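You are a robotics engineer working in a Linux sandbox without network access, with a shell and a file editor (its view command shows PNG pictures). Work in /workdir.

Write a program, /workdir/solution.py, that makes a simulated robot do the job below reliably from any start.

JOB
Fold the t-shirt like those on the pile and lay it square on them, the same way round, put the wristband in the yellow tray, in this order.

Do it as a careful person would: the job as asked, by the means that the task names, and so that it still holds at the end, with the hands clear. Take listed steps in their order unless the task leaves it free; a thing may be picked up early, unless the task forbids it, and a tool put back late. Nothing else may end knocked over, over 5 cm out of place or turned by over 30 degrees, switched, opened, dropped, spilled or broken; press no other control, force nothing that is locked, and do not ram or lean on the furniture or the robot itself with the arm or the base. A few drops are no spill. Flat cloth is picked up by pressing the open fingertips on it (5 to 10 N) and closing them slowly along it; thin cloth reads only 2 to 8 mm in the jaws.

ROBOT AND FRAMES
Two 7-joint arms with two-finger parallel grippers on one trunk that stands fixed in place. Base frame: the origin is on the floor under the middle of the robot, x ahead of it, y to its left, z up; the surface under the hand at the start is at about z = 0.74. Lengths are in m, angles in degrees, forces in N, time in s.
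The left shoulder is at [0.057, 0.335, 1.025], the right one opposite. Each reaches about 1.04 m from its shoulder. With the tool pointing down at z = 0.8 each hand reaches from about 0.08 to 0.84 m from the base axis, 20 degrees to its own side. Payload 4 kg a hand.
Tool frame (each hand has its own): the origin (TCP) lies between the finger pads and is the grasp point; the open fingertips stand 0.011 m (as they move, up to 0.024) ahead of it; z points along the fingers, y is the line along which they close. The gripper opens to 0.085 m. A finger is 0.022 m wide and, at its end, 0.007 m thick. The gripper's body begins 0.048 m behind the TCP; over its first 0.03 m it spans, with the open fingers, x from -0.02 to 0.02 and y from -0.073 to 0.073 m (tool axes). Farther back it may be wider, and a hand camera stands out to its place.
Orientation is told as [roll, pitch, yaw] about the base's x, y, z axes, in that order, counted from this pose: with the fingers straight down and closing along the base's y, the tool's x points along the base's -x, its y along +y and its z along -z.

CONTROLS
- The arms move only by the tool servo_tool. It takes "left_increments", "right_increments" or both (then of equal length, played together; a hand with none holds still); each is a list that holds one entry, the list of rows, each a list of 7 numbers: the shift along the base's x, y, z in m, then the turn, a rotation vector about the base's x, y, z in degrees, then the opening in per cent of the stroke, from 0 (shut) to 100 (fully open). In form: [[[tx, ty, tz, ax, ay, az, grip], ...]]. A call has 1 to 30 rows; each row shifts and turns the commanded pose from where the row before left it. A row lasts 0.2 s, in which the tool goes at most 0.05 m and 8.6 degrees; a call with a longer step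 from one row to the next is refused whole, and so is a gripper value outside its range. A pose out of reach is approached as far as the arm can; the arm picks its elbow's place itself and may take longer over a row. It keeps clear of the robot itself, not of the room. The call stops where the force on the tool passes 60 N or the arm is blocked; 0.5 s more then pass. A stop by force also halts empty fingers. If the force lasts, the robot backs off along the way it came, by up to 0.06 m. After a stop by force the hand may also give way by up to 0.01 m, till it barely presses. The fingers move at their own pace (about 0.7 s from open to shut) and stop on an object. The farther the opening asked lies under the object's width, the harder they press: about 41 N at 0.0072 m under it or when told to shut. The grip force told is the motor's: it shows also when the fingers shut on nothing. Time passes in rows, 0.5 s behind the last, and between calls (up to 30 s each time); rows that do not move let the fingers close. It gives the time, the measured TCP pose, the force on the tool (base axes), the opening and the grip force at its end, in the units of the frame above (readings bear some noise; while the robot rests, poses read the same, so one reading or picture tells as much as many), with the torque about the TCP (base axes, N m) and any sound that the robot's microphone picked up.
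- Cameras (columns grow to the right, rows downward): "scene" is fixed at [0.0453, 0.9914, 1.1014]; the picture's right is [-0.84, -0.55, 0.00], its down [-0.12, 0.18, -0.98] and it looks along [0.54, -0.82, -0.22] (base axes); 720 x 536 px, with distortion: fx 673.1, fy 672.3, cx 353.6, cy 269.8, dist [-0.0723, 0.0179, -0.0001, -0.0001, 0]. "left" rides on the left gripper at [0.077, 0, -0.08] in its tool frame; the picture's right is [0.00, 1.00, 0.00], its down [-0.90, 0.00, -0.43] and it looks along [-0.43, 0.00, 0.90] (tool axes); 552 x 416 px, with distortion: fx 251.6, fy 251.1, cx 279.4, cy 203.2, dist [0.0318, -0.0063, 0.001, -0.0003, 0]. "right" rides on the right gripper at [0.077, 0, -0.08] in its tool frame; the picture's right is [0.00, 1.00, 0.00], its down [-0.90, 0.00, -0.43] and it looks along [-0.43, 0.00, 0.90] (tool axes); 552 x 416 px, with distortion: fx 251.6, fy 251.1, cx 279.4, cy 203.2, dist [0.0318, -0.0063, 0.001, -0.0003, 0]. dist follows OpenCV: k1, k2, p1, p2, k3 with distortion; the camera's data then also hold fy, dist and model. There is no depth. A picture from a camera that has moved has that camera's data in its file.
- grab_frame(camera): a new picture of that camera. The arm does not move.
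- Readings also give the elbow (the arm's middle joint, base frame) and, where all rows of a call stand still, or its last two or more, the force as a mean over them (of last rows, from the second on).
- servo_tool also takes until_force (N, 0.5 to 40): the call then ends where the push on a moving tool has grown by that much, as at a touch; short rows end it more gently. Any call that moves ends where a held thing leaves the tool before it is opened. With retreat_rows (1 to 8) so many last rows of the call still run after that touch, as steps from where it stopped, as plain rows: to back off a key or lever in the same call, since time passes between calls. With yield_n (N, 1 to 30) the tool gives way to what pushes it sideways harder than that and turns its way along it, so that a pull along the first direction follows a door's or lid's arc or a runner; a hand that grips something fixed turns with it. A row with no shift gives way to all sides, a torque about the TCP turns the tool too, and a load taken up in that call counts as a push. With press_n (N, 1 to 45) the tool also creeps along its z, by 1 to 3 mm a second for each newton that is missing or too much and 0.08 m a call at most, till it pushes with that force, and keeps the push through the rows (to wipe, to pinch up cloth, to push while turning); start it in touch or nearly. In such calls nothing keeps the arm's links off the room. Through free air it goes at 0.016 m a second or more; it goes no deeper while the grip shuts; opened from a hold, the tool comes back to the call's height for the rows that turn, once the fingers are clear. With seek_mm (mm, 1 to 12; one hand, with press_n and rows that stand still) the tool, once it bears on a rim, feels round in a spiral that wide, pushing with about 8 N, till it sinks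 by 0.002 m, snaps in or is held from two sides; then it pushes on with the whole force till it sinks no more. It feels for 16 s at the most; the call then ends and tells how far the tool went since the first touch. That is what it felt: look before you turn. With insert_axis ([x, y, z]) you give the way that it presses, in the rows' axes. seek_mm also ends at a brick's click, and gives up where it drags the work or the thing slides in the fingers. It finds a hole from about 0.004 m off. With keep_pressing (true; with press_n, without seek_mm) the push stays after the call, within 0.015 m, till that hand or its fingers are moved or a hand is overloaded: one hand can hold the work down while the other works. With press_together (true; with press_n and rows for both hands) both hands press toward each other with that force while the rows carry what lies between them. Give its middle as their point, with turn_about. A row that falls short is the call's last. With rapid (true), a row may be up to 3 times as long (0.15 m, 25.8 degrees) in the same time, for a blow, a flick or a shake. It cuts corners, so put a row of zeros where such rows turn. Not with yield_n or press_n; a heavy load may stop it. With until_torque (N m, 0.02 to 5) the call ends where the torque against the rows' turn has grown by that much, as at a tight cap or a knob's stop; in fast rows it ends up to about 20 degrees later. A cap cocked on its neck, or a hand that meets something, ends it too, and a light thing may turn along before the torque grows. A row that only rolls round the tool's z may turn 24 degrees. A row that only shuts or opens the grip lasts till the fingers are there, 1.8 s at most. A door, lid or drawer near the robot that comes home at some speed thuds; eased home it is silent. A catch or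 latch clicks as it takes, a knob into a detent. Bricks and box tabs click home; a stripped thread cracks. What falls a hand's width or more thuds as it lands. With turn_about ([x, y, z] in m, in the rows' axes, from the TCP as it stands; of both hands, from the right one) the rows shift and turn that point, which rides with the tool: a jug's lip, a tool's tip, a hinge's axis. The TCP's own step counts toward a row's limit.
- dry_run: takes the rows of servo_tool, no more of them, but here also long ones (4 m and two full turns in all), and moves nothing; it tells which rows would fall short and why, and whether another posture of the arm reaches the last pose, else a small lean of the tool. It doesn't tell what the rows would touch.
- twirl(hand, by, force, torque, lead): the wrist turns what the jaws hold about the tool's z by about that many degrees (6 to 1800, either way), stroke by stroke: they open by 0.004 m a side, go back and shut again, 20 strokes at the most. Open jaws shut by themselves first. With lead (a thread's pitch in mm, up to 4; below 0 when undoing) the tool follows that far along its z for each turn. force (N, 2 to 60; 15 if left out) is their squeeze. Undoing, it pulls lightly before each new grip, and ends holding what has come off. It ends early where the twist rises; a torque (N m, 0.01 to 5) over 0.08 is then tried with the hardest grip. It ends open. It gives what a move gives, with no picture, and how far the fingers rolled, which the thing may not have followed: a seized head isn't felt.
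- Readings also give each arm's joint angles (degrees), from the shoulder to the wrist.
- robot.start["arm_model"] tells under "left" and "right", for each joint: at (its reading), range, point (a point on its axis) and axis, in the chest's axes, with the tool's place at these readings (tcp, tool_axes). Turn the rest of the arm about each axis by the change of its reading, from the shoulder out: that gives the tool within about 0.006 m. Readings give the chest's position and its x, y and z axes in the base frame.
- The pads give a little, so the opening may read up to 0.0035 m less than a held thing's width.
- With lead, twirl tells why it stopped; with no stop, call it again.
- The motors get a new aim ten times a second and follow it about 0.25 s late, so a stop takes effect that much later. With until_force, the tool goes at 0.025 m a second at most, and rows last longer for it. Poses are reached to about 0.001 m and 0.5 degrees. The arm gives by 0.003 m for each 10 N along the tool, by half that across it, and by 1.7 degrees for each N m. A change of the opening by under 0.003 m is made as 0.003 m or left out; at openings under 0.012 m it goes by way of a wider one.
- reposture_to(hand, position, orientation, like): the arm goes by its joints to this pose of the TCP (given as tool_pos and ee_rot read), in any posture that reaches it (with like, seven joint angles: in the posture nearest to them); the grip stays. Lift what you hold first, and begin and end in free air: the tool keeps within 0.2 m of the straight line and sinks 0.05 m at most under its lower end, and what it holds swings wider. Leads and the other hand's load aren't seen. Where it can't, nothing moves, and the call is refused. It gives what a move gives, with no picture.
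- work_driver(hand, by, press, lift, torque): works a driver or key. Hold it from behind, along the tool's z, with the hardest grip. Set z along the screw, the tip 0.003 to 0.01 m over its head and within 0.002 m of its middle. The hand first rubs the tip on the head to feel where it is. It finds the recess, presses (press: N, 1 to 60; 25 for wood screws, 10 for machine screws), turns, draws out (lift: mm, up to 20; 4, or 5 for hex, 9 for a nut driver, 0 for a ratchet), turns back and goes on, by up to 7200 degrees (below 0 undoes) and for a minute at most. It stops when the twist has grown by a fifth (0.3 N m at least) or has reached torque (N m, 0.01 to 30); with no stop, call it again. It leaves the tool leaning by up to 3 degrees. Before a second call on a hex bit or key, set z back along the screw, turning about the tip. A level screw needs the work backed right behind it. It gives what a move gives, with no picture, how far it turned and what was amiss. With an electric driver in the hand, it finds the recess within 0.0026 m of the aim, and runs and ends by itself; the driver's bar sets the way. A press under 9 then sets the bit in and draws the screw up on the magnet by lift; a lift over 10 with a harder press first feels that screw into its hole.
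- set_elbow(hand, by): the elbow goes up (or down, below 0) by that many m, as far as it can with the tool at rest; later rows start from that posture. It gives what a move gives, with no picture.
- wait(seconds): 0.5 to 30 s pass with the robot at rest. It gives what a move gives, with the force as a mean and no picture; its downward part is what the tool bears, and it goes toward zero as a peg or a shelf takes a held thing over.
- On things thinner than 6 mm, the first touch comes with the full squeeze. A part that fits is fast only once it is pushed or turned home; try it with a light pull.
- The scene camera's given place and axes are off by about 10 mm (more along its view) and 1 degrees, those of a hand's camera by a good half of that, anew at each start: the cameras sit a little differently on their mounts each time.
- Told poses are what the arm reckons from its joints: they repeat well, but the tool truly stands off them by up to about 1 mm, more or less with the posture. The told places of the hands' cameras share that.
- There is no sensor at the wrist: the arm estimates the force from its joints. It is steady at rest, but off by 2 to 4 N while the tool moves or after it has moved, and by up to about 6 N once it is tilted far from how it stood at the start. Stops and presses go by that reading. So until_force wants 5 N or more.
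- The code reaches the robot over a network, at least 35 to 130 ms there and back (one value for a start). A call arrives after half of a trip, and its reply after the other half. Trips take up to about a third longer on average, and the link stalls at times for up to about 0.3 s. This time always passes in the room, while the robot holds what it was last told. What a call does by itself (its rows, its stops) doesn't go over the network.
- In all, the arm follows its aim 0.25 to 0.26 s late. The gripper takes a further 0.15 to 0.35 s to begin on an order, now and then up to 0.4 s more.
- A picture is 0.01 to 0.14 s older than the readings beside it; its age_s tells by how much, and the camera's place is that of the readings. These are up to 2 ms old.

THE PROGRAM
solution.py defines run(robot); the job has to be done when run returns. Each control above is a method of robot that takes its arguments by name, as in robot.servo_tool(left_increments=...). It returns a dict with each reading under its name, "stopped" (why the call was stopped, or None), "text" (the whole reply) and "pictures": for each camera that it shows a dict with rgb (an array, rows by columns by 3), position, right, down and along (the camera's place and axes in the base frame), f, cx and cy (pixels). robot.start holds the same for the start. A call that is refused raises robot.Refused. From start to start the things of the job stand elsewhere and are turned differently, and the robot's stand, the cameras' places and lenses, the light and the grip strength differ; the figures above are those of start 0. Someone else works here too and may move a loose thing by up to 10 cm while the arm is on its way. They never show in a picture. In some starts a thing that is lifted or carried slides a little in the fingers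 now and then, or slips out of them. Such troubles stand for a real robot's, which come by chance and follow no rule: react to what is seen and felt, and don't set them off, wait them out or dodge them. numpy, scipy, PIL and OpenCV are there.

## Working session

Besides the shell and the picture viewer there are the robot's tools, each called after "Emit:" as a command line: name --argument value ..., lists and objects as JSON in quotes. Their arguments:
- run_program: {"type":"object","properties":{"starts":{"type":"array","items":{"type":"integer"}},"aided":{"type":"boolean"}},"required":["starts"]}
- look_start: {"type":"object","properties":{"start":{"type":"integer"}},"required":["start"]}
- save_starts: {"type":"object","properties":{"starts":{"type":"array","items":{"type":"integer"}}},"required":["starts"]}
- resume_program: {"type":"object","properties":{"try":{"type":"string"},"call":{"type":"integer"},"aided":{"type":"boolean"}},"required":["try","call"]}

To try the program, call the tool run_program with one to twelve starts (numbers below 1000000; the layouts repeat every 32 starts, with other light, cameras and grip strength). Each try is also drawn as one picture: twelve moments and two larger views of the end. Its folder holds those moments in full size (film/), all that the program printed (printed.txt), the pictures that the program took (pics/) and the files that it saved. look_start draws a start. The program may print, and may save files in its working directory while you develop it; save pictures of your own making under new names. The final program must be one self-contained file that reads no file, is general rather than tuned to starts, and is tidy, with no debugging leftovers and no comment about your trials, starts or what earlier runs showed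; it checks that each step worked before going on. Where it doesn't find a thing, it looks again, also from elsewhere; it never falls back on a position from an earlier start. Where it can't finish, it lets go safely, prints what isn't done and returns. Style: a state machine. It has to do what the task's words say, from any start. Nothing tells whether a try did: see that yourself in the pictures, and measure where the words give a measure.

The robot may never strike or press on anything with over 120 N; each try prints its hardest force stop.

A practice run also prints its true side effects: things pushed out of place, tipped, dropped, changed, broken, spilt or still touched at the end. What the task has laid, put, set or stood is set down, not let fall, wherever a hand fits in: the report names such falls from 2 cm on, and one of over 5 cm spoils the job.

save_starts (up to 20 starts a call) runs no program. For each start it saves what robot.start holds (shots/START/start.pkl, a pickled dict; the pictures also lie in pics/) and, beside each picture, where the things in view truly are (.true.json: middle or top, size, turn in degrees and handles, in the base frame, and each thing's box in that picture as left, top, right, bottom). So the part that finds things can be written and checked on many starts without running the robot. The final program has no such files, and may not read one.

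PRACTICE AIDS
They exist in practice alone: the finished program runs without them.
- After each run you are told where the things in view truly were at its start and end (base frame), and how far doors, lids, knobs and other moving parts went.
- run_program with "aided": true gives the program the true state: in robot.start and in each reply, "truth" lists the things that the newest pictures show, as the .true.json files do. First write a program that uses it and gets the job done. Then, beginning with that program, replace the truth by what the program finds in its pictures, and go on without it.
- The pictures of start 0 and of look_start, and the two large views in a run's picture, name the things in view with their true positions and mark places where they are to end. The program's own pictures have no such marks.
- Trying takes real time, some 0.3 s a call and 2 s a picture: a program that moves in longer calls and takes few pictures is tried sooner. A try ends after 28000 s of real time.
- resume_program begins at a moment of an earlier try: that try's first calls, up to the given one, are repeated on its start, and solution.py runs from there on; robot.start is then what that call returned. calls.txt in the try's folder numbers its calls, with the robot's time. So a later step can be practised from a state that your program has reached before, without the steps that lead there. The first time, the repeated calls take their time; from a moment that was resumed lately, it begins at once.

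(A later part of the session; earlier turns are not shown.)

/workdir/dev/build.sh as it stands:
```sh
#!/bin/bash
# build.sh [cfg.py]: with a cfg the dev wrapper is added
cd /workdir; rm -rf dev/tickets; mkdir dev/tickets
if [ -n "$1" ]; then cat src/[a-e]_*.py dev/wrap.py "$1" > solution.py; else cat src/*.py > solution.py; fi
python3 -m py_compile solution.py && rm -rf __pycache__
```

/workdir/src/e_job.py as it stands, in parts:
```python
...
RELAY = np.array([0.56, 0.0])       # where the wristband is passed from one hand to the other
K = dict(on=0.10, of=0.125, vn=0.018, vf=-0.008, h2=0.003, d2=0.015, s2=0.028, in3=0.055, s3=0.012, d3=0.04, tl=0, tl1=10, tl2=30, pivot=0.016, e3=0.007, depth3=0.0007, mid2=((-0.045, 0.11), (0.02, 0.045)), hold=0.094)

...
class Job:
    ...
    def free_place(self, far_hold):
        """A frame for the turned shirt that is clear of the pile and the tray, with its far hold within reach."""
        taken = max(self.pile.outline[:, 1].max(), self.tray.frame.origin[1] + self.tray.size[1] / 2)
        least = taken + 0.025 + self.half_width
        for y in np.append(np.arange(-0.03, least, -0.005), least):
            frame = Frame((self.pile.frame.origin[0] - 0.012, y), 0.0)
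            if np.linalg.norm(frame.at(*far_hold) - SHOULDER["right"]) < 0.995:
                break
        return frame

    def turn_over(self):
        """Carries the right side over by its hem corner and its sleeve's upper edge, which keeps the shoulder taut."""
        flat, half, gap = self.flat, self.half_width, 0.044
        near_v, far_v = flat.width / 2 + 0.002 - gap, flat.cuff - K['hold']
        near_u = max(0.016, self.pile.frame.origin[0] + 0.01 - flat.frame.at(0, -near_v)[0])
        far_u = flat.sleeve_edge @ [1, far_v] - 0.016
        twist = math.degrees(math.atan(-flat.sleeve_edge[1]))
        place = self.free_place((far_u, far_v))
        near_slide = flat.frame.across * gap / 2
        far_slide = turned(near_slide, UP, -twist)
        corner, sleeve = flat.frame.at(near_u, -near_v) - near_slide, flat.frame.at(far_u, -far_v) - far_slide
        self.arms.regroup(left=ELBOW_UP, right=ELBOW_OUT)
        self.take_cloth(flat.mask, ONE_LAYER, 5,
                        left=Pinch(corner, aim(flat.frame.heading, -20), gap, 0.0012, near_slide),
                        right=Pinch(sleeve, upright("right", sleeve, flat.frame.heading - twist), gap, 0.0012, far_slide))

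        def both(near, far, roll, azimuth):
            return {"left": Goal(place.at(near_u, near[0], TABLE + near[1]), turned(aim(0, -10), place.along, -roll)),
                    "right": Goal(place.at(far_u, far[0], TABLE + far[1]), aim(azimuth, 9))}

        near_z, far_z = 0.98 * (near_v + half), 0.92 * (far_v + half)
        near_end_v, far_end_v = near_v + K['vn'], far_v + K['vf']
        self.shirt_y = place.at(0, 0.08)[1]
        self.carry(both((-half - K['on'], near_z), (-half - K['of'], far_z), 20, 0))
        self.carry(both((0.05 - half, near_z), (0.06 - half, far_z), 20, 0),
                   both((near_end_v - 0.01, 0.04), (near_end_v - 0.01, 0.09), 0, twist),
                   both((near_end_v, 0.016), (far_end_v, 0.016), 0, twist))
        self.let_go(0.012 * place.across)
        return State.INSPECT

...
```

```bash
        self.band = self.search(band_in, "wristband", self.band)
        return State.CHECK_TRAY if self.tray.holds(self.band) else State.TAKE_BAND

    def take_band(self):
        """Comes down over the wristband, looking again on the way, and grips it lightly."""
        arms = self.arms
        hand = self.holder = "left" if self.band[1] > RELAY[1] + 0.13 else "right"
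        end = RELAY if hand == "left" else self.tray.frame.origin
        self.lean = 5 + max(lean_for(hand, np.append(spot, TABLE)) for spot in (self.band, end))
        axes = aim(azimuth_of(hand, self.band), self.lean)
        depth = UP * (0.004 + 0.011 * abs(axes[2, 0])) + shortfall(BAND) * axes[:, 2]
        arms.regroup(**{other: ELBOW_UP for other in HANDS if other != hand})
        for distance in (0.14, 0.05):
            for _ in range(4):
                arms.move({hand: Goal(np.append(self.band, TABLE) + depth - distance * axes[:, 2], axes, STROKE)})
                band = band_in(self.small_things(hand))
                if band is None:
                    raise Setback("the wristband is not under the hand")
                shift, self.band = np.linalg.norm(band - self.band), band
                if shift < 0.01:
                    break
        grasp = np.append(self.band, TABLE) + depth
        arms.move({hand: Goal(grasp + 0.025 * UP)})
        arms.feel(hand, grasp, 8)
        if arms.tip(hand)[2] > grasp[2] + 0.007:
            raise Setback("a finger has landed on something")
        for opening in np.arange(BAND - 0.013, 0.005, -0.011):
            arms.move({"rows": 4, hand: Goal(opening=opening)}, {"rows": 2, hand: Goal()})
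            if arms.holds(hand):
                break
        self.grip_height = arms.tip(hand)[2] - TABLE
        self.carry_band(np.append(self.band, TABLE + 0.015))
        return State.RELAY_BAND if hand == "left" else State.PUT_BAND

    def carry_band(self, *bottoms, azimuth=None):
        """Takes the underside of the held wristband through these points."""
        arms, hand = self.arms, self.holder
        for bottom in bottoms:
            axes = aim(azimuth_of(hand, bottom) if azimuth is None else azimuth, self.lean)
            try:
                arms.move({hand: Goal(bottom + self.grip_height * UP, axes)}, stride=0.03)
            finally:
                self.band = arms.tip(hand)[:2]
            if not arms.holds(hand):
                raise Setback("the wristband is not in the fingers")

    def set_band_down(self, spot):
        arms, hand = self.arms, self.holder
        arms.feel(hand, spot + (self.grip_height - 0.0015) * UP, 6)
        arms.move({"rows": 3, hand: Goal(opening=BAND + 0.016)}, {hand: Goal()},
                  {hand: Goal(arms.tip(hand) + 0.14 * UP)})

    def relay_band(self):
        """Sets the wristband down where the right hand, which reaches the tray, can take it."""
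        self.carry_band(np.append(RELAY, TABLE + 0.015))
        self.set_band_down(np.append(RELAY, TABLE))
        return State.TAKE_BAND

    def put_band(self):
        """Carries the wristband low past the pile, makes sure of the tray under it and sets it down there."""
        over = TABLE + 0.038
        beside = (self.tray.frame.origin[0], max(self.tray.frame.origin[1] + 0.15, self.pile.outline[:, 1].max() + 0.08))
        self.carry_band(np.append(self.band, over), np.append(beside, over))
        height = over
        for _ in range(5):
            middle = self.tray.frame.origin
            self.carry_band(np.append(middle, height), azimuth=np.clip(self.tray.frame.heading, -40, 40))
            tray = tray_in(self.small_things(self.holder))
            if tray is None:
                height += 0.05
            elif np.linalg.norm(tray.frame.origin - middle) > 0.012:
                self.tray, height = tray, over
            else:
                self.set_band_down(np.append(middle, TABLE + 0.004))
                return State.CHECK_TRAY
        raise Setback("the tray is not under the hand")

    def check_tray(self):
        self.arms.rise(0.88)
        azimuth = azimuth_of("right", self.tray.frame.origin)
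        self.arms.move({"right": Goal(np.append(self.tray.frame.origin, 0.98) - 0.05 * aim(azimuth)[:, 0], aim(azimuth, 15), 0.0)})
        top = self.small_things("right")
        tray, band = tray_in(top), band_in(top)
        if tray is None or band is None or not tray.holds(band):
            raise Setback("the wristband does not show in the tray")
        del self.undone["wristband"]
        return State.DONE


def run(robot):
    Job(robot).work()
E
cat > dev/wrap.py <<'E'


import os, pickle, time, traceback
def start_no(): return int(os.getcwd().split('start')[-1].split('_')[0])
def freeze(o):
    if type(o).__name__ in('Frame','FlatShirt','Pile','TurnedShirt','Tray'): return ('__obj__',type(o).__name__,{k:freeze(v) for k,v in vars(o).items()})
    return o
def thaw(o):
    if isinstance(o,tuple) and len(o)==3 and isinstance(o[0],str) and o[0]=='__obj__':
        x=object.__new__(globals()[o[1]]); vars(x).update({k:thaw(v) for k,v in o[2].items()}); return x
    return o
class Spy:
    """logs calls"""
    def __init__(s,robot):
        s.r=robot; s.Refused=robot.Refused; s.log=[]; s.f=open('trace.txt','w'); s.t0=time.time(); s.start=robot.start
        s.log.append(('start',s.start)); s.tag=''; s.calls=0
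    def say(s,*a): print(*a,file=s.f,flush=True)
    def __getattr__(s,name):
        def call(**kw):
            r=dict(getattr(s.r,name)(**kw)); s.calls+=1
            if name=='servo_tool' and SNAP and all(0.001<r[h+'_opening']<0.015 for h in HANDS):
                r['snaps']={c:s.r.grab_frame(camera=c)['pictures'][c] for c in SNAP}; s.calls+=len(SNAP)
            r['calls']=s.calls
            s.log.append((s.tag,r))
            if name in('servo_tool','reposture_to'):
                n=len([v for k,v in kw.items() if 'incr' in k][0][0]) if name=='servo_tool' else -1
                s.say('#%d/%d %s n=%d t=%.1f wall=%.0f'%(len(s.log)-1,s.calls,s.tag,n,r.get('time_s',-1),time.time()-s.t0),r.get('stopped') or '',' | '.join(l for l in r['text'].split('\n') if ':' not in l[:34] and 'joints allow' not in l))
                for h in HANDS:
                    if h+'_increments' in kw or kw.get('hand')==h: s.say('    ',h[0],r[h+'_tool_pos'],'F',r[h+'_force'],'o',r[h+'_opening'],r[h+'_finger_force'],np.round(r.get(h+'_joint angles')).astype(int))
            return r
        return call
    def save(s): pickle.dump(s.log,open('log.pkl','wb'))
class DevJob(Job):
    prev=None
    def step(s,state):
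        spy=s.robot; np.set_printoptions(precision=3,suppress=True,linewidth=200)
        spy.tag=tag={State.INSPECT:s.prev,State.CHECK_PILE:'stack'}.get(state) or state.value
        if state in(State.TURN_OVER,State.TUCK_SIDE): s.prev=state.value
        nxt=Job.step(s,state)
        spy.say('==',state.name,'->',nxt.name,'call',spy.calls,'stray %.4f'%getattr(s,'stray',0),'top %.4f'%(s.pile.top if s.pile else 0),'%.4f'%s.stacked.top if hasattr(s,'stacked') else '')
        def dump(tag): pickle.dump({k:freeze(v) for k,v in vars(s).items() if k not in('robot','arms','setbacks')},open('state_%s.pkl'%tag,'wb'))
        dump(tag); pickle.dump(s.mounts,open('mounts.pkl','wb'))
        scan={State.STACK:'scan_strip',State.TUCK_SIDE:'scan_turned'}.get(nxt) if state is State.INSPECT else 'scan_pile' if state is State.CHECK_PILE else None
        if scan in SCANS: spy.tag=scan; globals()[scan](s); dump(scan)
        return State.DONE if nxt.value==STOP else nxt
def run(robot):
    spy=Spy(robot); V=dict(VARIANT(start_no())); spy.say(V)
    for k,v in V.items():
        if k in globals(): globals()[k]=v
        else: assert k in K,k; K[k]=v
    try: DevJob(spy).work()
    except Exception: spy.say(traceback.format_exc()); print(traceback.format_exc()[-400:])
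    finally: spy.save()
def scan(job,c,z,xs):
    for i,dx in enumerate(xs):
        for dy in (-0.11,-0.04,0.03,0.11)[::1-2*(i%2)]:
            job.arms.move({'right':Goal((c[0]+dx,c[1]+dy,z),aim(0,10),0.0)}); r=job.robot.grab_frame(camera='right')
def scan_pile(job): scan(job,job.pile.frame.at(.18,0),1.03,(-0.15,0.02))
def scan_strip(job):
    job.arms.move({'left':Goal((0.5,0.35,1.1))}); scan(job,job.shirt.frame.at(.35,0),1.0,(-0.27,-0.04,0.17))
    job.arms.regroup(left=ELBOW_UP,right=ELBOW_UP)
def scan_turned(job): scan_strip(job)
SNAP=(); SCANS=(); STOP=None
def VARIANT(n): return {}
E
sed -i 's/XY=F.origin+np.stack(\[U,V\],-1)@F.axes/XY=F.origin+U[...,None]*F.along[:2]+V[...,None]*F.across[:2]/' dev/hm.py
python3 - <<'E'
p='/workdir/dev/ksim.py'; s=open(p).read()
a=s.index("def run(G,n"); b=s.index("if __name__")
s=s[:a]+'''def run(G,n,verbose,V={}):
    g=G['Job'].survey.__globals__; Frame=g['Frame']; State=g['State']; sim=Sim(n,verbose); lay=LAY[n]
    for k,v in V.items():
        if k in g: g[k]=v
        else: g['K'][k]=v
    class O: pass
    g['View']=lambda *a:None
    job=G['Job'](sim); UPP=g['ELBOW_UP']
    def pile(*a):
        o=O(); o.frame=Frame(lay['pile'],math.radians(lay['pile_yaw'])).moved(-.181,0); o.length=.357; o.width=.275; o.top=.8 if job.lifted else .779; o.middle=np.array(lay['pile']); o.bounds=lambda x:np.zeros(4)
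        o.outline=np.array([o.frame.at(u,v)[:2] for u in(0,.356) for v in(-.1375,.1375)]); return o
    g['Pile']=pile; job.lies_as_seen=lambda *a:True
    def inspect():
        job.arms.regroup(left=UPP,right=UPP); e=job.pile.frame.origin[0]; y=job.shirt_y
        for x,t in((e+.12,10),(e+.38,20)): job.views_from(State.INSPECT,left=(x,y+.14,1.17,0,t),right=(x,y-.14,1.17,0,t))
        first=job.shirt is None
        o=job.shirt=O(); o.frame=job.free_place((.585,.284)).moved(-.01,0.005,-.02); o.hem=.005; o.left=np.array([.135,0]); o.right=np.array([-.135,0]); o.mask=None
        return State.TUCK_SIDE if first else State.STACK
    def survey():
        job.arms.regroup(left=UPP,right=UPP); job.views_from(State.SURVEY,left=(0.5,0.5,1.15,90,10),right=(0.5,-0.45,1.15,-90,10))
        for x,t in((.66,20),(.34,10)): job.views_from(State.SURVEY,left=(x,.3,1.17,0,t),right=(x,-.15,1.17,0,t))
        job.pile=job.look_at_pile(State.SURVEY,lay['pile']); f=job.flat=O(); f.frame=Frame(lay['hem'],math.radians(lay['yaw'])); f.length=.704; f.width=.498; f.cuff=.378; f.sleeve_edge=np.array([.789,-.655]); f.mask=None
        job.tray=O(); job.tray.frame=Frame(lay['tray'],0.); job.tray.size=np.array([.11,.15]); job.tray.holds=lambda b:np.linalg.norm(b-job.tray.frame.origin)<.02; job.band=np.array(lay['band']); job.half_width=.135
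        return State.TURN_OVER
    job.survey=survey; job.inspect=inspect; job.small_things=lambda h:None; g['tray_in']=lambda t:job.tray; g['band_in']=lambda t:job.band; g['print']=lambda *a:None if 'is done' in a[0] else print(n,*a)
    step=job.step
    def tagged(state): sim.tag='band' if 'BAND' in state.name or 'TRAY' in state.name else 'look' if state.name in('SURVEY','INSPECT','CHECK_PILE') else state.value; return step(state)
    job.step=tagged; job.work()
    return sim
'''+s[b:]
s=s.replace("    def grab_frame","    def wait(s,seconds): return dict(s.st)\n    def grab_frame")
s=s.replace("(.055 if .04<s.o[h]<.05 and s.tag[:4]=='band' else max(s.o[h],0.007))","(.046 if .04<s.o[h]<.05 and s.tag[:4]=='band' else max(s.o[h],0.007*(s.tag[:4] in('turn','tuck','stac'))))")
open(p,'w').write(s)
E
cat > dev/cfg.py <<'E'
SCANS=('scan_pile',)
E
dev/build.sh dev/cfg.py; python3 dev/ksim.py | cut -c1-190
```

```text
 0 t171 look 0.19 f-f lim 12l4 j6 35 | turn 0.03 w-u lim 11l4 j6 24 | tuck 0.13 w-u lim 7l4 j6 -4 | stac 0.01 c-w lim 5l6 j6 29 | band 0.18 w-w lim 21r6 j6 42
 1 t173 look 0.15 c-u lim 11l4 j6 38 | turn 0.03 f-u lim 7l4 j6 25 | tuck 0.14 w-u lim 7l4 j6 0 | stac 0.01 c-w lim 5r6 j6 27 | band 0.18 w-w lim 21r6 j6 43
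 2 t175 look 0.13 c-u lim 11l4 j6 41 | turn 0.03 f-u lim 7l4 j6 25 | tuck 0.14 w-u lim 7l4 j6 0 | stac 0.01 c-w lim 6l6 j6 29 | band 0.18 w-w lim 20r6 j6 20
 3 t173 look 0.19 f-f lim 11l4 j6 17 | turn -0.00 w-u lim 15r6 j6 34 | tuck 0.09 w-u lim 8l4 j6 -11 | stac 0.01 c-w lim 5r6 j6 21 | band 0.18 w-w lim 22r6 j6 38
 4 t171 look 0.18 c-w lim 12l4 j6 34 | turn 0.04 w-u lim 15r6 j6 31 | tuck 0.13 w-u lim 7l4 j6 -4 | stac 0.01 c-w lim 6l6 j6 19 | band 0.18 w-w lim 22r6 j6 25
 5 t173 look 0.15 c-u lim 11l4 j6 38 | turn 0.03 f-u lim 7l4 j6 25 | tuck 0.14 w-u lim 7l4 j6 0 | stac 0.01 c-w lim 5r6 j6 27 | band 0.18 w-w lim 21r6 j6 45
 6 t177 look 0.19 f-f lim 11l4 j6 17 | turn -0.00 w-u lim 15r6 j6 34 | tuck 0.09 w-u lim 8l4 j6 -11 | stac 0.01 c-w lim 5r6 j6 0 | band 0.18 w-w lim 20r6 j6 43
 7 t174 look 0.15 c-u lim 11l4 j6 38 | turn 0.03 f-u lim 7l4 j6 25 | tuck 0.14 w-u lim 7l4 j6 0 | stac 0.01 c-w lim 5r6 j6 27 | band 0.18 w-w lim 21r6 j6 39
 8 t170 look 0.17 c-u lim 11l4 j6 35 | turn 0.03 f-u lim 7l4 j6 25 | tuck 0.14 w-u lim 7l4 j6 0 | stac 0.01 c-w lim 3r6 j6 24 | band 0.18 w-w lim 21r6 j6 36
 9 t167 look 0.19 f-f lim 12l4 j6 34 | turn 0.03 w-u lim 10l4 j6 23 | tuck 0.13 w-u lim 7l4 j6 -4 | stac 0.01 c-w lim 5l6 j6 14 | band 0.18 w-w lim 23r6 j6 36
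10 t170 look 0.19 f-f lim 11l4 j6 32 | turn 0.03 f-u lim 7l4 j6 25 | tuck 0.14 w-u lim 7l4 j6 0 | stac 0.01 c-w lim 5r6 j6 18 | band 0.18 w-w lim 21r6 j6 34
11 t171 look 0.19 f-f lim 12l4 j6 35 | turn 0.03 w-u lim 10l4 j6 23 | tuck 0.13 w-u lim 7l4 j6 -4 | stac 0.01 c-w lim 5l6 j6 20 | band 0.18 w-w lim 22r6 j6 39
12 t168 look 0.19 f-f lim 12l4 j6 33 | turn 0.03 w-u lim 10l4 j6 23 | tuck 0.14 w-u lim 7l4 j6 -2 | stac 0.01 c-w lim 5l6 j6 11 | band 0.18 w-w lim 23r6 j6 35
13 t171 look 0.19 f-f lim 11l4 j6 17 | turn -0.01 w-u lim 15r6 j6 33 | tuck 0.09 w-u lim 8l4 j6 -11 | stac 0.01 c-w lim 5r6 j6 30 | band 0.18 w-w lim 22r6 j6 42
14 t173 look 0.15 c-u lim 11l4 j6 38 | turn 0.03 f-u lim 7l4 j6 25 | tuck 0.14 w-u lim 7l4 j6 0 | stac 0.01 c-w lim 5r6 j6 27 | band 0.18 w-w lim 21r6 j6 38
15 t169 look 0.19 f-f lim 12l4 j6 35 | turn 0.03 w-u lim 11l4 j6 24 | tuck 0.13 w-u lim 7l4 j6 -4 | stac 0.01 c-w lim 5l6 j6 20 | band 0.18 w-w lim 22r6 j6 38
16 t172 look 0.16 c-u lim 11l4 j6 37 | turn 0.03 f-u lim 7l4 j6 25 | tuck 0.14 w-u lim 7l4 j6 0 | stac 0.01 c-w lim 5r6 j6 26 | band 0.18 w-w lim 21r6 j6 16
17 t170 look 0.19 f-f lim 12l4 j6 36 | turn 0.04 w-u lim 15l4 j6 27 | tuck 0.14 w-u lim 8l4 j6 0 | stac 0.01 c-w lim 4l6 j6 23 | band 0.18 w-w lim 22r6 j6 42
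18 t170 look 0.18 c-u lim 11l4 j6 35 | turn 0.03 f-u lim 7l4 j6 25 | tuck 0.14 w-u lim 7l4 j6 0 | stac 0.01 c-w lim 4r6 j6 24 | band 0.18 w-w lim 21r6 j6 30
19 t170 look 0.18 c-u lim 11l4 j6 35 | turn 0.03 f-u lim 7l4 j6 25 | tuck 0.14 w-u lim 7l4 j6 0 | stac 0.01 c-w lim 4r6 j6 24 | band 0.18 w-w lim 21r6 j6 25
20 t170 look 0.18 c-u lim 11l4 j6 34 | turn 0.03 f-u lim 7l4 j6 26 | tuck 0.14 w-u lim 7l4 j6 0 | stac 0.01 c-w lim 3r6 j6 23 | band 0.18 w-w lim 21r6 j6 23
21 t175 look 0.18 c-u lim 12l4 j6 36 | turn 0.02 w-u lim 10l4 j6 23 | tuck 0.14 w-u lim 7l4 j6 -2 | stac 0.01 c-w lim 5l6 j6 16 | band 0.18 w-w lim 20r6 j6 39
22 t170 look 0.19 f-f lim 12l4 j6 35 | turn 0.03 w-u lim 11l4 j6 24 | tuck 0.13 w-u lim 7l4 j6 -4 | stac 0.01 c-w lim 5l6 j6 25 | band 0.18 w-w lim 22r6 j6 36
23 t173 look 0.15 c-u lim 11l4 j6 38 | turn 0.03 f-u lim 7l4 j6 25 | tuck 0.14 w-u lim 7l4 j6 0 | stac 0.01 c-w lim 5r6 j6 27 | band 0.18 w-w lim 21r6 j6 28
24 t170 look 0.19 f-f lim 12l4 j6 36 | turn 0.03 w-u lim 10l4 j6 24 | tuck 0.13 w-u lim 7l4 j6 -3 | stac 0.01 c-w lim 5l6 j6 27 | band 0.18 w-w lim 22r6 j6 33
25 t167 look 0.19 f-f lim 11l4 j6 31 | turn 0.03 f-u lim 7l4 j6 24 | tuck 0.14 w-u lim 7l4 j6 0 | stac 0.01 c-w lim 6l6 j6 11 | band 0.18 w-w lim 21r6 j6 39
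26 t171 look 0.19 f-f lim 12l4 j6 36 | turn 0.03 w-u lim 9l4 j6 22 | tuck 0.14 w-u lim 7l4 j6 -2 | stac 0.01 c-w lim 5l6 j6 24 | band 0.18 w-w lim 22r6 j6 42
27 t170 look 0.18 c-u lim 11l4 j6 34 | turn 0.03 f-u lim 7l4 j6 26 | tuck 0.14 w-u lim 8l4 j6 0 | stac 0.01 c-w lim 3r6 j6 23 | band 0.18 w-w lim 21r6 j6 42
28 t172 look 0.15 c-u lim 11l4 j6 38 | turn 0.03 f-u lim 7l4 j6 25 | tuck 0.14 w-u lim 7l4 j6 0 | stac 0.01 c-w lim 5r6 j6 27 | band 0.18 w-w lim 21r6 j6 43
29 t171 look 0.18 c-w lim 12l4 j6 35 | turn 0.03 w-u lim 13l4 j6 25 | tuck 0.14 w-u lim 7l4 j6 -2 | stac 0.01 c-w lim 5l6 j6 21 | band 0.18 w-w lim 22r6 j6 36
30 t176 look 0.17 c-u lim 12l4 j6 37 | turn 0.02 w-u lim 9l4 j6 23 | tuck 0.14 w-u lim 7l4 j6 -2 | stac 0.01 c-w lim 5l6 j6 12 | band 0.18 w-w lim 20r6 j6 40
31 t170 look 0.19 f-f lim 11l4 j6 18 | turn -0.00 w-u lim 15r6 j6 33 | tuck 0.09 w-u lim 8l4 j6 -11 | stac 0.01 c-w lim 4r6 j6 28 | band 0.18 w-w lim 22r6 j6 42
```

```bash
cd /workdir; cat dev/kin.py | sed -n 25,48p; python3 dev/ksim.py -turn 13 | cut -c1-170; python3 dev/ksim.py -stac 6 | cut -c1-170
```

```text
def links(h,q):
    c,C,ps,xs=fk(h,q); cam=c+C@[0.077,0,-0.08]
    return {'upper':(ps[1],ps[3],.048),'fore':(ps[3],ps[5],.045),'wrist':(ps[5],c-.08*C[:,2],.045),'cam':(cam,cam-.03*C[:,2],.03),'fing':(c-.06*C[:,2],c,.025)}
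def seg(a,b,c,d):
    t=np.linspace(0,1,25)[:,None]; P=a+t*(b-a); s=np.clip((P-c)@(d-c)/((d-c)@(d-c)),0,1)[:,None]; return np.linalg.norm(P-c-s*(d-c),axis=1).min()
def clear(ql,qr):
    L,R=links('left',ql),links('right',qr)
    return min((round(seg(*l[:2],*r[:2])-l[2]-r[2],3),a,b) for a,l in L.items() for b,r in R.items())
if __name__=='__main__':
    import sys
    D=np.diag([-1.,1,-1])
    for run in sys.argv[1:]:
        L=pickle.load(open('/workdir/runs/%s/log.pkl'%run,'rb')); prev=None
        for i,(t,r) in enumerate(L):
            if 'left_joint angles' not in r or r.get('pictures') and i: continue
            out=[]
            for h in('left','right'):
                q=r[h+'_joint angles']; s='%5.0f'%swivel(h,q)
                if prev:
                    q0=prev[h+'_joint angles']; a,Ra,_,_=fk(h,q0); b,Rb,_,_=fk(h,q); v=Rot.from_matrix(Rb@Ra.T).as_rotvec()
                    for f in np.linspace(0,1,21)[1:]: q0,_=ik(h,q0,a+f*(b-a),Rot.from_rotvec(f*v).as_matrix()@Ra)
                    s+='(%4.0f)'%swivel(h,q0)
                out.append(s)
            print(i,t[:4],*out,clear(r['left_joint angles'],r['right_joint angles']),'MEET' if 'meet' in r.get('text','') else ''); prev=r
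turn  7 [0.5  0.25 1.12] [ -6  20 -25  69   9  92 -18] sw12 | [ 0.5  -0.25  1.12] [  8  19  -3  70   1  92 -11] sw1 | 0.41 fore fore
turn RP [0.5  0.25 1.12] [ -6  20 -25  69   9  92 -18] sw12 | [ 0.5  -0.25  1.12] [-28  37 -80  68  37 102 -41] sw51 | 0.376 wrist fore
turn  1 [0.5  0.25 1.12] [ -6  20 -25  69   9  92 -18] sw12 | [ 0.5  -0.25  1.12] [-28  37 -80  68  37 102 -41] sw51 | 0.41 fore fore
turn 12 [ 0.32 -0.15  0.86] [ 40  54 -29  65   6  76 -60] sw24 | [ 0.86 -0.24  0.86] [  5  73 -47  31  72  73 -69] sw46 | 0.057 fore fore
turn  2 [ 0.32 -0.15  0.78] [ 40  60 -28  69   8  67 -59] sw24 | [ 0.86 -0.24  0.78] [  4  78 -45  36  74  67 -75] sw45 | 0.063 fore fore
turn  8 [ 0.32 -0.13  0.76] [ 38  60 -27  74   9  63 -57] sw24 | [ 0.87 -0.22  0.76] [  8  82 -46  26  74  68 -71] sw46 | 0.062 fore upper
turn  1 [ 0.32 -0.13  0.79] [ 38  57 -28  73   8  66 -58] sw24 | [ 0.87 -0.22  0.79] [  8  80 -46  25  73  70 -69] sw47 | 0.059 fore upper
turn 10 [ 0.3  -0.35  1.1 ] [ 57  51 -29  26   7  86 -70] sw27 | [ 0.86 -0.38  1.15] [-14  55 -65  23  61  77  -8] sw61 | -0.008 wrist upper
turn 10 [ 0.3  -0.07  0.96] [ 27  28 -34  92   1  60 -56] sw17 | [ 0.86 -0.07  1.01] [  9  66 -63  25  63  70 -16] sw60 | 0.006 wrist upper
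turn  9 [0.3  0.1  0.78] [ 21  38 -23 119  13  34 -52] sw14 | [0.86 0.14 0.77] [ 22  87 -57  26  72  38 -18] sw59 | 0.18 wrist upper
turn  4 [0.3  0.15 0.84] [ 11  28 -28 121  10  43 -45] sw13 | [0.86 0.16 0.83] [ 23  83 -58  26  72  40 -18] sw58 | 0.184 wrist fore
13 t171 look 0.19 f-f lim 11l4 j6 17 | turn -0.01 w-u lim 15r6 j6 33 | tuck 0.09 w-u lim 8l4 j6 -11 | stac 0.01 c-w lim 5r6 j6 30 | band 0.18 w-w lim 22r6 j6 42
stac  8 [0.67 0.02 1.19] [ 27  42 -21  25  28  93 -33] sw20 | [ 0.4  -0.44  1.22] [-34   0 -13  74  -3  96  20] sw0 | 0.218 wrist wrist
stac  3 [0.67 0.02 1.19] [ 27  42 -21  25  28  93 -33] sw20 | [ 0.4  -0.57  1.22] [-44  10  -5  64  -6  99  38] sw1 | 0.451 wrist cam
stac  8 [0.5  0.25 1.12] [ -7  21 -27  69   9  92 -18] sw13 | [ 0.5  -0.25  1.12] [ -4  20 -22  69   7  92 -16] sw10 | 0.41 fore fore
stac  1 [0.5  0.25 1.12] [ -7  21 -27  69   9  92 -18] sw13 | [ 0.5  -0.25  1.12] [ -4  20 -22  69   7  92 -16] sw10 | 0.41 fore fore
stac 11 [ 0.62 -0.04  0.86] [ 23  65 -39  39  35  84  45] sw37 | [ 0.62 -0.2   0.86] [  13   45    1   73    0   62 -104] sw0 | 0.008 cam wrist
stac  2 [ 0.62 -0.04  0.78] [ 22  70 -38  44  37  74  43] sw36 | [ 0.62 -0.2   0.78] [  13   52    1   77   -1   51 -103] sw0 | 0.008 cam wrist
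stac 10 [ 0.62 -0.04  0.76] [ 22  71 -37  45  37  72  42] sw36 | [ 0.62 -0.2   0.76] [  13   53    1   77   -1   50 -103] sw0 | 0.008 cam wrist
stac  1 [ 0.62 -0.04  0.79] [ 22  69 -38  44  36  75  43] sw36 | [ 0.62 -0.2   0.79] [  13   51    1   76   -1   53 -103] sw0 | 0.008 cam wrist
stac 10 [ 0.62 -0.03  1.16] [ 24  46 -42  25  34  97  50] sw37 | [ 0.62 -0.21  1.16] [  12   41    1   25   -1  112 -103] sw1 | 0.009 cam wrist
stac 11 [ 0.65 -0.25  1.16] [ 29  48 -44  38  35  54  32] sw37 | [ 0.66 -0.42  1.16] [ -7  36   3  36   2  97 -80] sw0 | 0.044 cam wrist
stac 11 [ 0.68 -0.46  1.15] [50 67 -7 27 42  0 -7] sw8 | [ 0.69 -0.64  1.16] [-26  45   2  23  -2  90 -60] sw1 | 0.086 cam wrist
stac  8 [ 0.68 -0.46  1.12] [ 48  68 -20  27  46   6   1] sw21 | [ 0.69 -0.64  1.13] [-26  47   2  23  -2  91 -60] sw1 | 0.115 fing wrist
stac 13 [ 0.33 -0.49  0.82] [ 61  77 -41  27  35  53  11] sw42 | [ 0.34 -0.66  0.82] [-49  34   1 107  -1  40 -36] sw0 | 0.075 cam wrist
stac  4 [ 0.28 -0.46  0.88] [ 59  65 -40  44  36  49   1] sw37 | [ 0.29 -0.66  0.88] [-55  25   1 108   0  47 -31] sw0 | 0.075 cam wrist
stac  4 [ 0.36 -0.34  0.96] [ 41  52 -46  63  32  49   7] sw37 | [ 0.37 -0.66  0.94] [-47  25   0  93   0  61 -40] sw0 | 0.127 wrist upper
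 6 t177 look 0.19 f-f lim 11l4 j6 17 | turn -0.00 w-u lim 15r6 j6 34 | tuck 0.09 w-u lim 8l4 j6 -11 | stac 0.01 c-w lim 5r6 j6 0 | band 0.18 w-w lim 20r6 j6 43
```

```bash
cd /workdir; python3 - <<'E'
p='src/e_job.py'; s=open(p).read()
s=s.replace("near_z, far_z = 0.98 * (near_v + half), 0.92 * (far_v + half)","near_z, far_z = near_v + half + K['zn'], far_v + half + K['zf']")
s=s.replace("K = dict(on=0.10, of=0.125,","K = dict(on=0.055, zn=0.03, of=0.15, zf=-0.055, roll1=20, far=0.995,").replace("far_z), 20, 0)","far_z), K['roll1'], 0)").replace("< 0.995:","< K['far']:")
open(p,'w').write(s)
E
dev/build.sh dev/cfg.py; for v in on=0.055 roll1=35 roll1=5 far=1.01 ; do echo $v; python3 dev/ksim.py $v 13 6 30 1 | cut -c1-120; done;  python3 dev/ksim.py -turn 13 | sed -n 8,10p | cut -c1-170
```

```text
on=0.055
13 t171 look 0.19 f-f lim 11l4 j6 17 | turn 0.03 f-u lim 15r6 j6 33 | tuck 0.09 w-u lim 8l4 j6 -11 | stac 0.01 c-w lim 5
 6 t178 look 0.19 f-f lim 11l4 j6 17 | turn 0.01 w-u lim 15r6 j6 34 | tuck 0.09 w-u lim 8l4 j6 -11 | stac 0.01 c-w lim 5
30 t176 look 0.17 c-u lim 12l4 j6 36 | turn 0.02 w-u lim 9l4 j6 23 | tuck 0.14 w-u lim 7l4 j6 -2 | stac 0.01 c-w lim 5l6
 1 t173 look 0.15 c-u lim 11l4 j6 38 | turn 0.06 w-u lim 7l4 j6 25 | tuck 0.14 w-u lim 7l4 j6 0 | stac 0.01 c-w lim 5r6 
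roll1=35
13 t171 look 0.19 f-f lim 11l4 j6 18 | turn 0.04 f-u lim 15r6 j6 33 | tuck 0.09 w-u lim 8l4 j6 -11 | stac 0.01 c-w lim 5
 6 t178 look 0.19 f-f lim 11l4 j6 17 | turn 0.01 w-u lim 15r6 j6 34 | tuck 0.09 w-u lim 8l4 j6 -11 | stac 0.01 c-w lim 5
30 t177 look 0.17 c-u lim 12l4 j6 35 | turn 0.02 w-u lim 9l4 j6 23 | tuck 0.14 w-u lim 7l4 j6 -2 | stac 0.01 c-w lim 5l6
 1 t175 look 0.15 c-u lim 11l4 j6 38 | turn 0.06 w-u lim 7l4 j6 25 | tuck 0.14 w-u lim 7l4 j6 0 | stac 0.01 c-w lim 5r6 
roll1=5
13 t171 look 0.19 f-f lim 11l4 j6 17 | turn 0.03 f-u lim 8l6 j6 33 | tuck 0.09 w-u lim 8l4 j6 -11 | stac 0.01 c-w lim 5r
 6 t177 look 0.19 f-f lim 11l4 j6 17 | turn 0.01 w-u lim 8l6 j6 34 | tuck 0.09 w-u lim 8l4 j6 -11 | stac 0.01 c-w lim 5r
30 t176 look 0.17 c-u lim 12l4 j6 36 | turn 0.02 w-u lim 8l6 j6 22 | tuck 0.14 w-u lim 7l4 j6 -2 | stac 0.01 c-w lim 5l6
 1 t173 look 0.15 c-u lim 11l4 j6 38 | turn 0.06 w-u lim 7l4 j6 24 | tuck 0.14 w-u lim 7l4 j6 0 | stac 0.01 c-w lim 5r6 
far=1.01
13 t171 look 0.19 c-f lim 11l4 j6 22 | turn 0.05 f-u lim 15r6 j6 30 | tuck 0.11 w-u lim 8l4 j6 -9 | stac 0.01 c-w lim 6r
 6 t178 look 0.19 f-f lim 11l4 j6 21 | turn 0.01 w-u lim 15r6 j6 30 | tuck 0.11 w-u lim 8l4 j6 -10 | stac 0.01 c-w lim 6
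30 t176 look 0.17 c-u lim 12l4 j6 38 | turn 0.02 w-u lim 8l4 j6 22 | tuck 0.15 w-u lim 8l4 j6 0 | stac 0.01 c-w lim 4l6 
 1 t173 look 0.15 c-u lim 11l4 j6 38 | turn 0.06 w-u lim 7l4 j6 25 | tuck 0.14 w-u lim 7l4 j6 0 | stac 0.01 c-w lim 5r6 
turn 10 [ 0.3  -0.31  1.13] [ 54  48 -30  25   6  93 -69] sw28 | [ 0.86 -0.41  1.12] [-16  57 -65  23  61  77  -6] sw61 | 0.03 fing upper
turn 11 [ 0.3  -0.08  1.  ] [ 27  27 -34  87   0  65 -57] sw17 | [ 0.86 -0.08  1.01] [  8  65 -63  24  63  71 -16] sw60 | 0.035 fing upper
turn 10 [0.3  0.1  0.78] [ 21  38 -23 119  13  34 -52] sw14 | [0.86 0.14 0.77] [ 22  87 -57  26  72  38 -18] sw59 | 0.169 wrist upper
```

```bash
cd /workdir && ls && wc -l src/*.py && cat src/a_head.py && cat src/b_sight.py
```

```text
dev
pics
runs
shots
solution.py
src
start0
view
   67 src/a_head.py
  158 src/b_sight.py
  164 src/c_measure.py
  201 src/d_arms.py
  416 src/e_job.py
 1006 total
"""Fold the t-shirt like those on the pile, lay it on them, then put the wristband in the yellow tray.

The shirt lies face down with its collar away from the robot. It is folded in three two-handed moves:
  1. its right side is carried right over, which turns it face up with one side folded under;
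  2. it is lifted along the other fold line, so that the free side hangs, and laid down on that side;
  3. the strip is lifted across its middle and laid on the pile, collar end first.
Each move is aimed from a fresh top view made by the hand cameras, and checked in the next one.
The states, and where each one leads after a setback, are listed in State and PLAN.
"""
import collections
import contextlib
import enum
import math

import cv2
import numpy as np
from scipy import ndimage
from scipy.optimize import least_squares
from scipy.spatial import cKDTree
from scipy.spatial.transform import Rotation

UP = np.array([0.0, 0.0, 1.0])
TABLE = 0.74            # height of the table top
CLOTH = 0.742           # height of flat cloth
BAND = 0.055            # width of the wristband

HANDS = ("left", "right")
SHOULDER = {"left": np.array([0.057, 0.335, 1.025]), "right": np.array([0.057, -0.335, 1.025])}
TIP = 0.0245            # from the TCP to the ends of the shut fingers
WRIST = TIP + 0.309     # from the ends of the shut fingers to the wrist centre
SPAN = (0.285, 0.721)   # how near to its shoulder and how far from it a wrist can be
STROKE = 0.085


class Setback(Exception):
    """A step did not work out."""


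class OutOfReach(Setback):
    """A move fell short although nothing stopped it."""


def unit(vector):
    vector = np.asarray(vector, float)
    return vector / np.linalg.norm(vector)


class Frame:
    """A frame on the table: u runs along its heading, v to the left of that."""

    def __init__(self, origin, yaw):
        self.origin = np.array(origin[:2], float)
        self.yaw = yaw
        self.heading = math.degrees(yaw)
        self.along = np.array([math.cos(yaw), math.sin(yaw), 0.0])
        self.across = np.cross(UP, self.along)

    def at(self, u, v, z=TABLE):
        return np.append(self.origin, z) + u * self.along + v * self.across

    def local(self, points):
        return (np.asarray(points)[..., :2] - self.origin) @ np.column_stack([self.along, self.across])[:2]

    def moved(self, u, v, turn=0.0):
        return Frame(self.at(u, v), self.yaw + turn)


# ---------------------------------------------------------------------------------------------- sight

FINGERS = np.array([(240, 225), (322, 225), (345, 275), (385, 275), (552, 392), (552, 416), (0, 416), (0, 377),
                    (160, 275), (215, 275)], np.int32)      # where the shut gripper hides the picture
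BLUE_LEVEL = 0.125
BARE_LEVEL = 0.7
CELL = 0.002


class View:
    """One picture of a hand camera, as maps of how blue, yellow, red and light it is."""

    def __init__(self, hand, picture, shut=True):
        self.hand = hand
        self.picture = picture
        rgb = cv2.GaussianBlur(picture["rgb"].astype(np.float32), (0, 0), 0.7)
        self.free = cv2.fillPoly(np.ones(rgb.shape[:2], np.uint8), [FINGERS] if shut else [], 0).astype(bool)
        pixels = rgb[self.free] + 2
        pale = pixels[np.ptp(np.log(pixels), axis=1) < 0.3]
        white = np.full(3, 200.0, np.float32)
        if len(pale) > 2000:
            white = np.median(pale[pale.sum(1) >= np.percentile(pale.sum(1), 60)], axis=0)
        red, green, blue = np.moveaxis(rgb / white, 2, 0)
        self.maps = {"blue": (blue - red) / (blue + red + 0.03),
                     "yellow": (np.minimum(red, green) - blue) / (green + blue + 0.1),
                     "red": (red - np.maximum(green, blue)) / (red + green + 0.1),
                     "light": (red + green + blue) / 3}
        self.matrix = np.array([[picture["f"], 0, picture["cx"]], [0, picture["fy"], picture["cy"]], [0, 0, 1]])

    def pose(self, mount):
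        """The camera's place and axes, set right by its mount's shift and turn."""
        axes = np.column_stack([self.picture[name] for name in ("right", "down", "along")])
        return self.picture["position"] + axes @ mount[:3], axes @ Rotation.from_rotvec(mount[3:]).as_matrix()

    def project(self, points, mount):
        place, axes = self.pose(mount)
        seen = (points - place) @ axes
        depth = np.maximum(seen[..., 2], 1e-3)
        x, y = seen[..., 0] / depth, seen[..., 1] / depth
        k1, k2, p1, p2, k3 = self.picture["dist"]
        r2 = x * x + y * y
        gain = 1 + r2 * (k1 + r2 * (k2 + r2 * k3))
        column = self.matrix[0, 0] * (x * gain + 2 * p1 * x * y + p2 * (r2 + 2 * x * x)) + self.matrix[0, 2]
        row = self.matrix[1, 1] * (y * gain + p1 * (r2 + 2 * y * y) + 2 * p2 * x * y) + self.matrix[1, 2]
        return np.where(r2 < 2.2, column, -9).astype(np.float32), np.where(r2 < 2.2, row, -9).astype(np.float32)

    def rays(self, pixels):
        flat = cv2.undistortPoints(pixels.reshape(-1, 1, 2).astype(float), self.matrix, np.array(self.picture["dist"]))
        return np.column_stack([flat.reshape(-1, 2), np.ones(len(pixels))])

    def ground(self, rays, mount, height):
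        place, axes = self.pose(mount)
        along = rays @ axes.T
        return place[:2] + along[:, :2] * ((height - place[2]) / np.minimum(along[:, 2], -0.05))[:, None]

    def cloth_edges(self):
        """Rays through edges between cloth and bare table, and through points a step farther along them."""
        blue = self.maps["blue"]
        outlines, _ = cv2.findContours((blue > BLUE_LEVEL).astype(np.uint8), cv2.RETR_LIST, cv2.CHAIN_APPROX_NONE)
        pixels = np.vstack([np.zeros((0, 2), int)] + [line[::3, 0] for line in outlines if len(line) > 100])
        inner = cv2.erode(self.free.astype(np.uint8), np.ones((13, 13)), borderValue=0).astype(bool)
        pixels = pixels[inner[pixels[:, 1], pixels[:, 0]]].astype(float)

        def sample(image, at):
            return ndimage.map_coordinates(image, at.T[::-1], order=1)

        slope = np.column_stack([sample(ndimage.gaussian_filter(blue, 2, order=order), pixels)
                                 for order in ((0, 1), (1, 0))])
        outward = -slope / (np.linalg.norm(slope, axis=1, keepdims=True) + 1e-9)
        for _ in range(4):
            pixels = pixels + outward * np.clip((sample(blue, pixels) - BLUE_LEVEL) / 0.12, -0.7, 0.7)[:, None]
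        bare = sample(self.maps["light"], pixels + 4 * outward) > BARE_LEVEL
        along = outward[bare] @ np.array([[0, 1], [-1, 0]])
        return self.rays(pixels[bare]), self.rays(pixels[bare] + along)


class TopView:
    """Several views laid together on a level plane; rows run along x and columns along y."""

    def __init__(self, views, mounts, height=CLOTH):
        xs, ys = np.arange(0.1, 1.1, CELL), np.arange(-0.95, 0.95, CELL)
        self.xy = np.stack(np.meshgrid(xs, ys, indexing="ij"), -1)
        points = np.dstack([self.xy, np.full(self.xy.shape[:2], height)])
        total = np.full(self.xy.shape[:2], 1e-9)
        self.maps = {name: np.zeros_like(total) for name in views[0].maps}
        for view in views:
            columns, rows = view.project(points, mounts[view.hand])
            place, _ = view.pose(mounts[view.hand])
            margin = cv2.distanceTransform(np.pad(view.free, 1).astype(np.uint8), cv2.DIST_L2, 3)[1:-1, 1:-1]
            weight = cv2.remap(np.clip((margin - 2) / 12, 0, 1), columns, rows, cv2.INTER_LINEAR)
            weight = weight * ((place[2] - height) / np.linalg.norm(points - place, axis=2)) ** 16
            total += weight
            for name, image in view.maps.items():
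                self.maps[name] += weight * cv2.remap(image, columns, rows, cv2.INTER_LINEAR)
        self.seen = total > 1e-6
        self.maps = {name: image / total for name, image in self.maps.items()}

    def patches(self, mask, least_area):
        """The connected parts of a mask, with their holes filled, largest first."""
        mask = ndimage.binary_opening(ndimage.binary_fill_holes(mask), iterations=1)
        labels, count = ndimage.label(mask)
        areas = np.bincount(labels.ravel(), minlength=count + 1)[1:] * CELL ** 2
        return [labels == index + 1 for index in np.argsort(-areas) if areas[index] >= least_area]

    def cloths(self, where=True):
        blue = ndimage.binary_opening((self.maps["blue"] > BLUE_LEVEL) & where, iterations=1)
        return self.patches(blue, 0.04)

    def whole(self, mask):
        """Whether all round a patch was in view."""
        rim = ndimage.binary_dilation(mask, iterations=3) & ~mask
        return self.seen[rim].mean() > 0.99


def calibrate(views, shirt_points):
    """How each camera sits on its mount: the shift and turn that lay the flat shirt's edges in all views together."""
    spread = np.tile([0.006] * 3 + [math.radians(0.6)] * 3, 2)
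    shirt = cKDTree(shirt_points[::7])

    def mounts(guess):
        return dict(zip(HANDS, (guess * spread).reshape(2, 6)))

    def laid(guess, which):
        return [view.ground(rays[which], mounts(guess)[view.hand], CLOTH) for view, rays in zip(views, edges)]

    edges = []
    for view in views:
        rays = view.cloth_edges()
        near = shirt.query(view.ground(rays[0], np.zeros(6), CLOTH))[0] < 0.025
        edges.append([part[near] for part in rays])
    guess = np.zeros(12)
    for reach in (0.035, 0.02, 0.01, 0.006):
        points = laid(guess, 0)
        ways = np.vstack(laid(guess, 1)) - np.vstack(points)
        ways /= np.linalg.norm(ways, axis=1, keepdims=True)
        owner = np.concatenate([np.full(len(part), index) for index, part in enumerate(points)])
        points = np.vstack(points)
        pairs = []
        for index in np.unique(owner):
            own, others = np.flatnonzero(owner == index), np.flatnonzero(owner != index)
            pairs.append(np.column_stack([others, own[cKDTree(points[own]).query(points[others])[1]]]))
        first, second = np.vstack(pairs).T
        gap = points[first] - points[second]
        match = ((np.linalg.norm(gap, axis=1) < reach) & ((ways[first] * ways[second]).sum(1) > 0.95)
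                 & (np.abs((gap * ways[second]).sum(1)) < 0.006))
        first, second = first[match], second[match]
        if len(first) < 200:
            raise Setback("too little of the shirt's outline is in view")
        across = ways[second] @ np.array([[0, 1], [-1, 0]])

        def misfit(trial):
            places = np.vstack(laid(trial, 0))
            return np.concatenate([((places[first] - places[second]) * across).sum(1), trial * 0.003])

        guess = least_squares(misfit, guess, loss="soft_l1", f_scale=reach / 5).x
    return mounts(guess)
```

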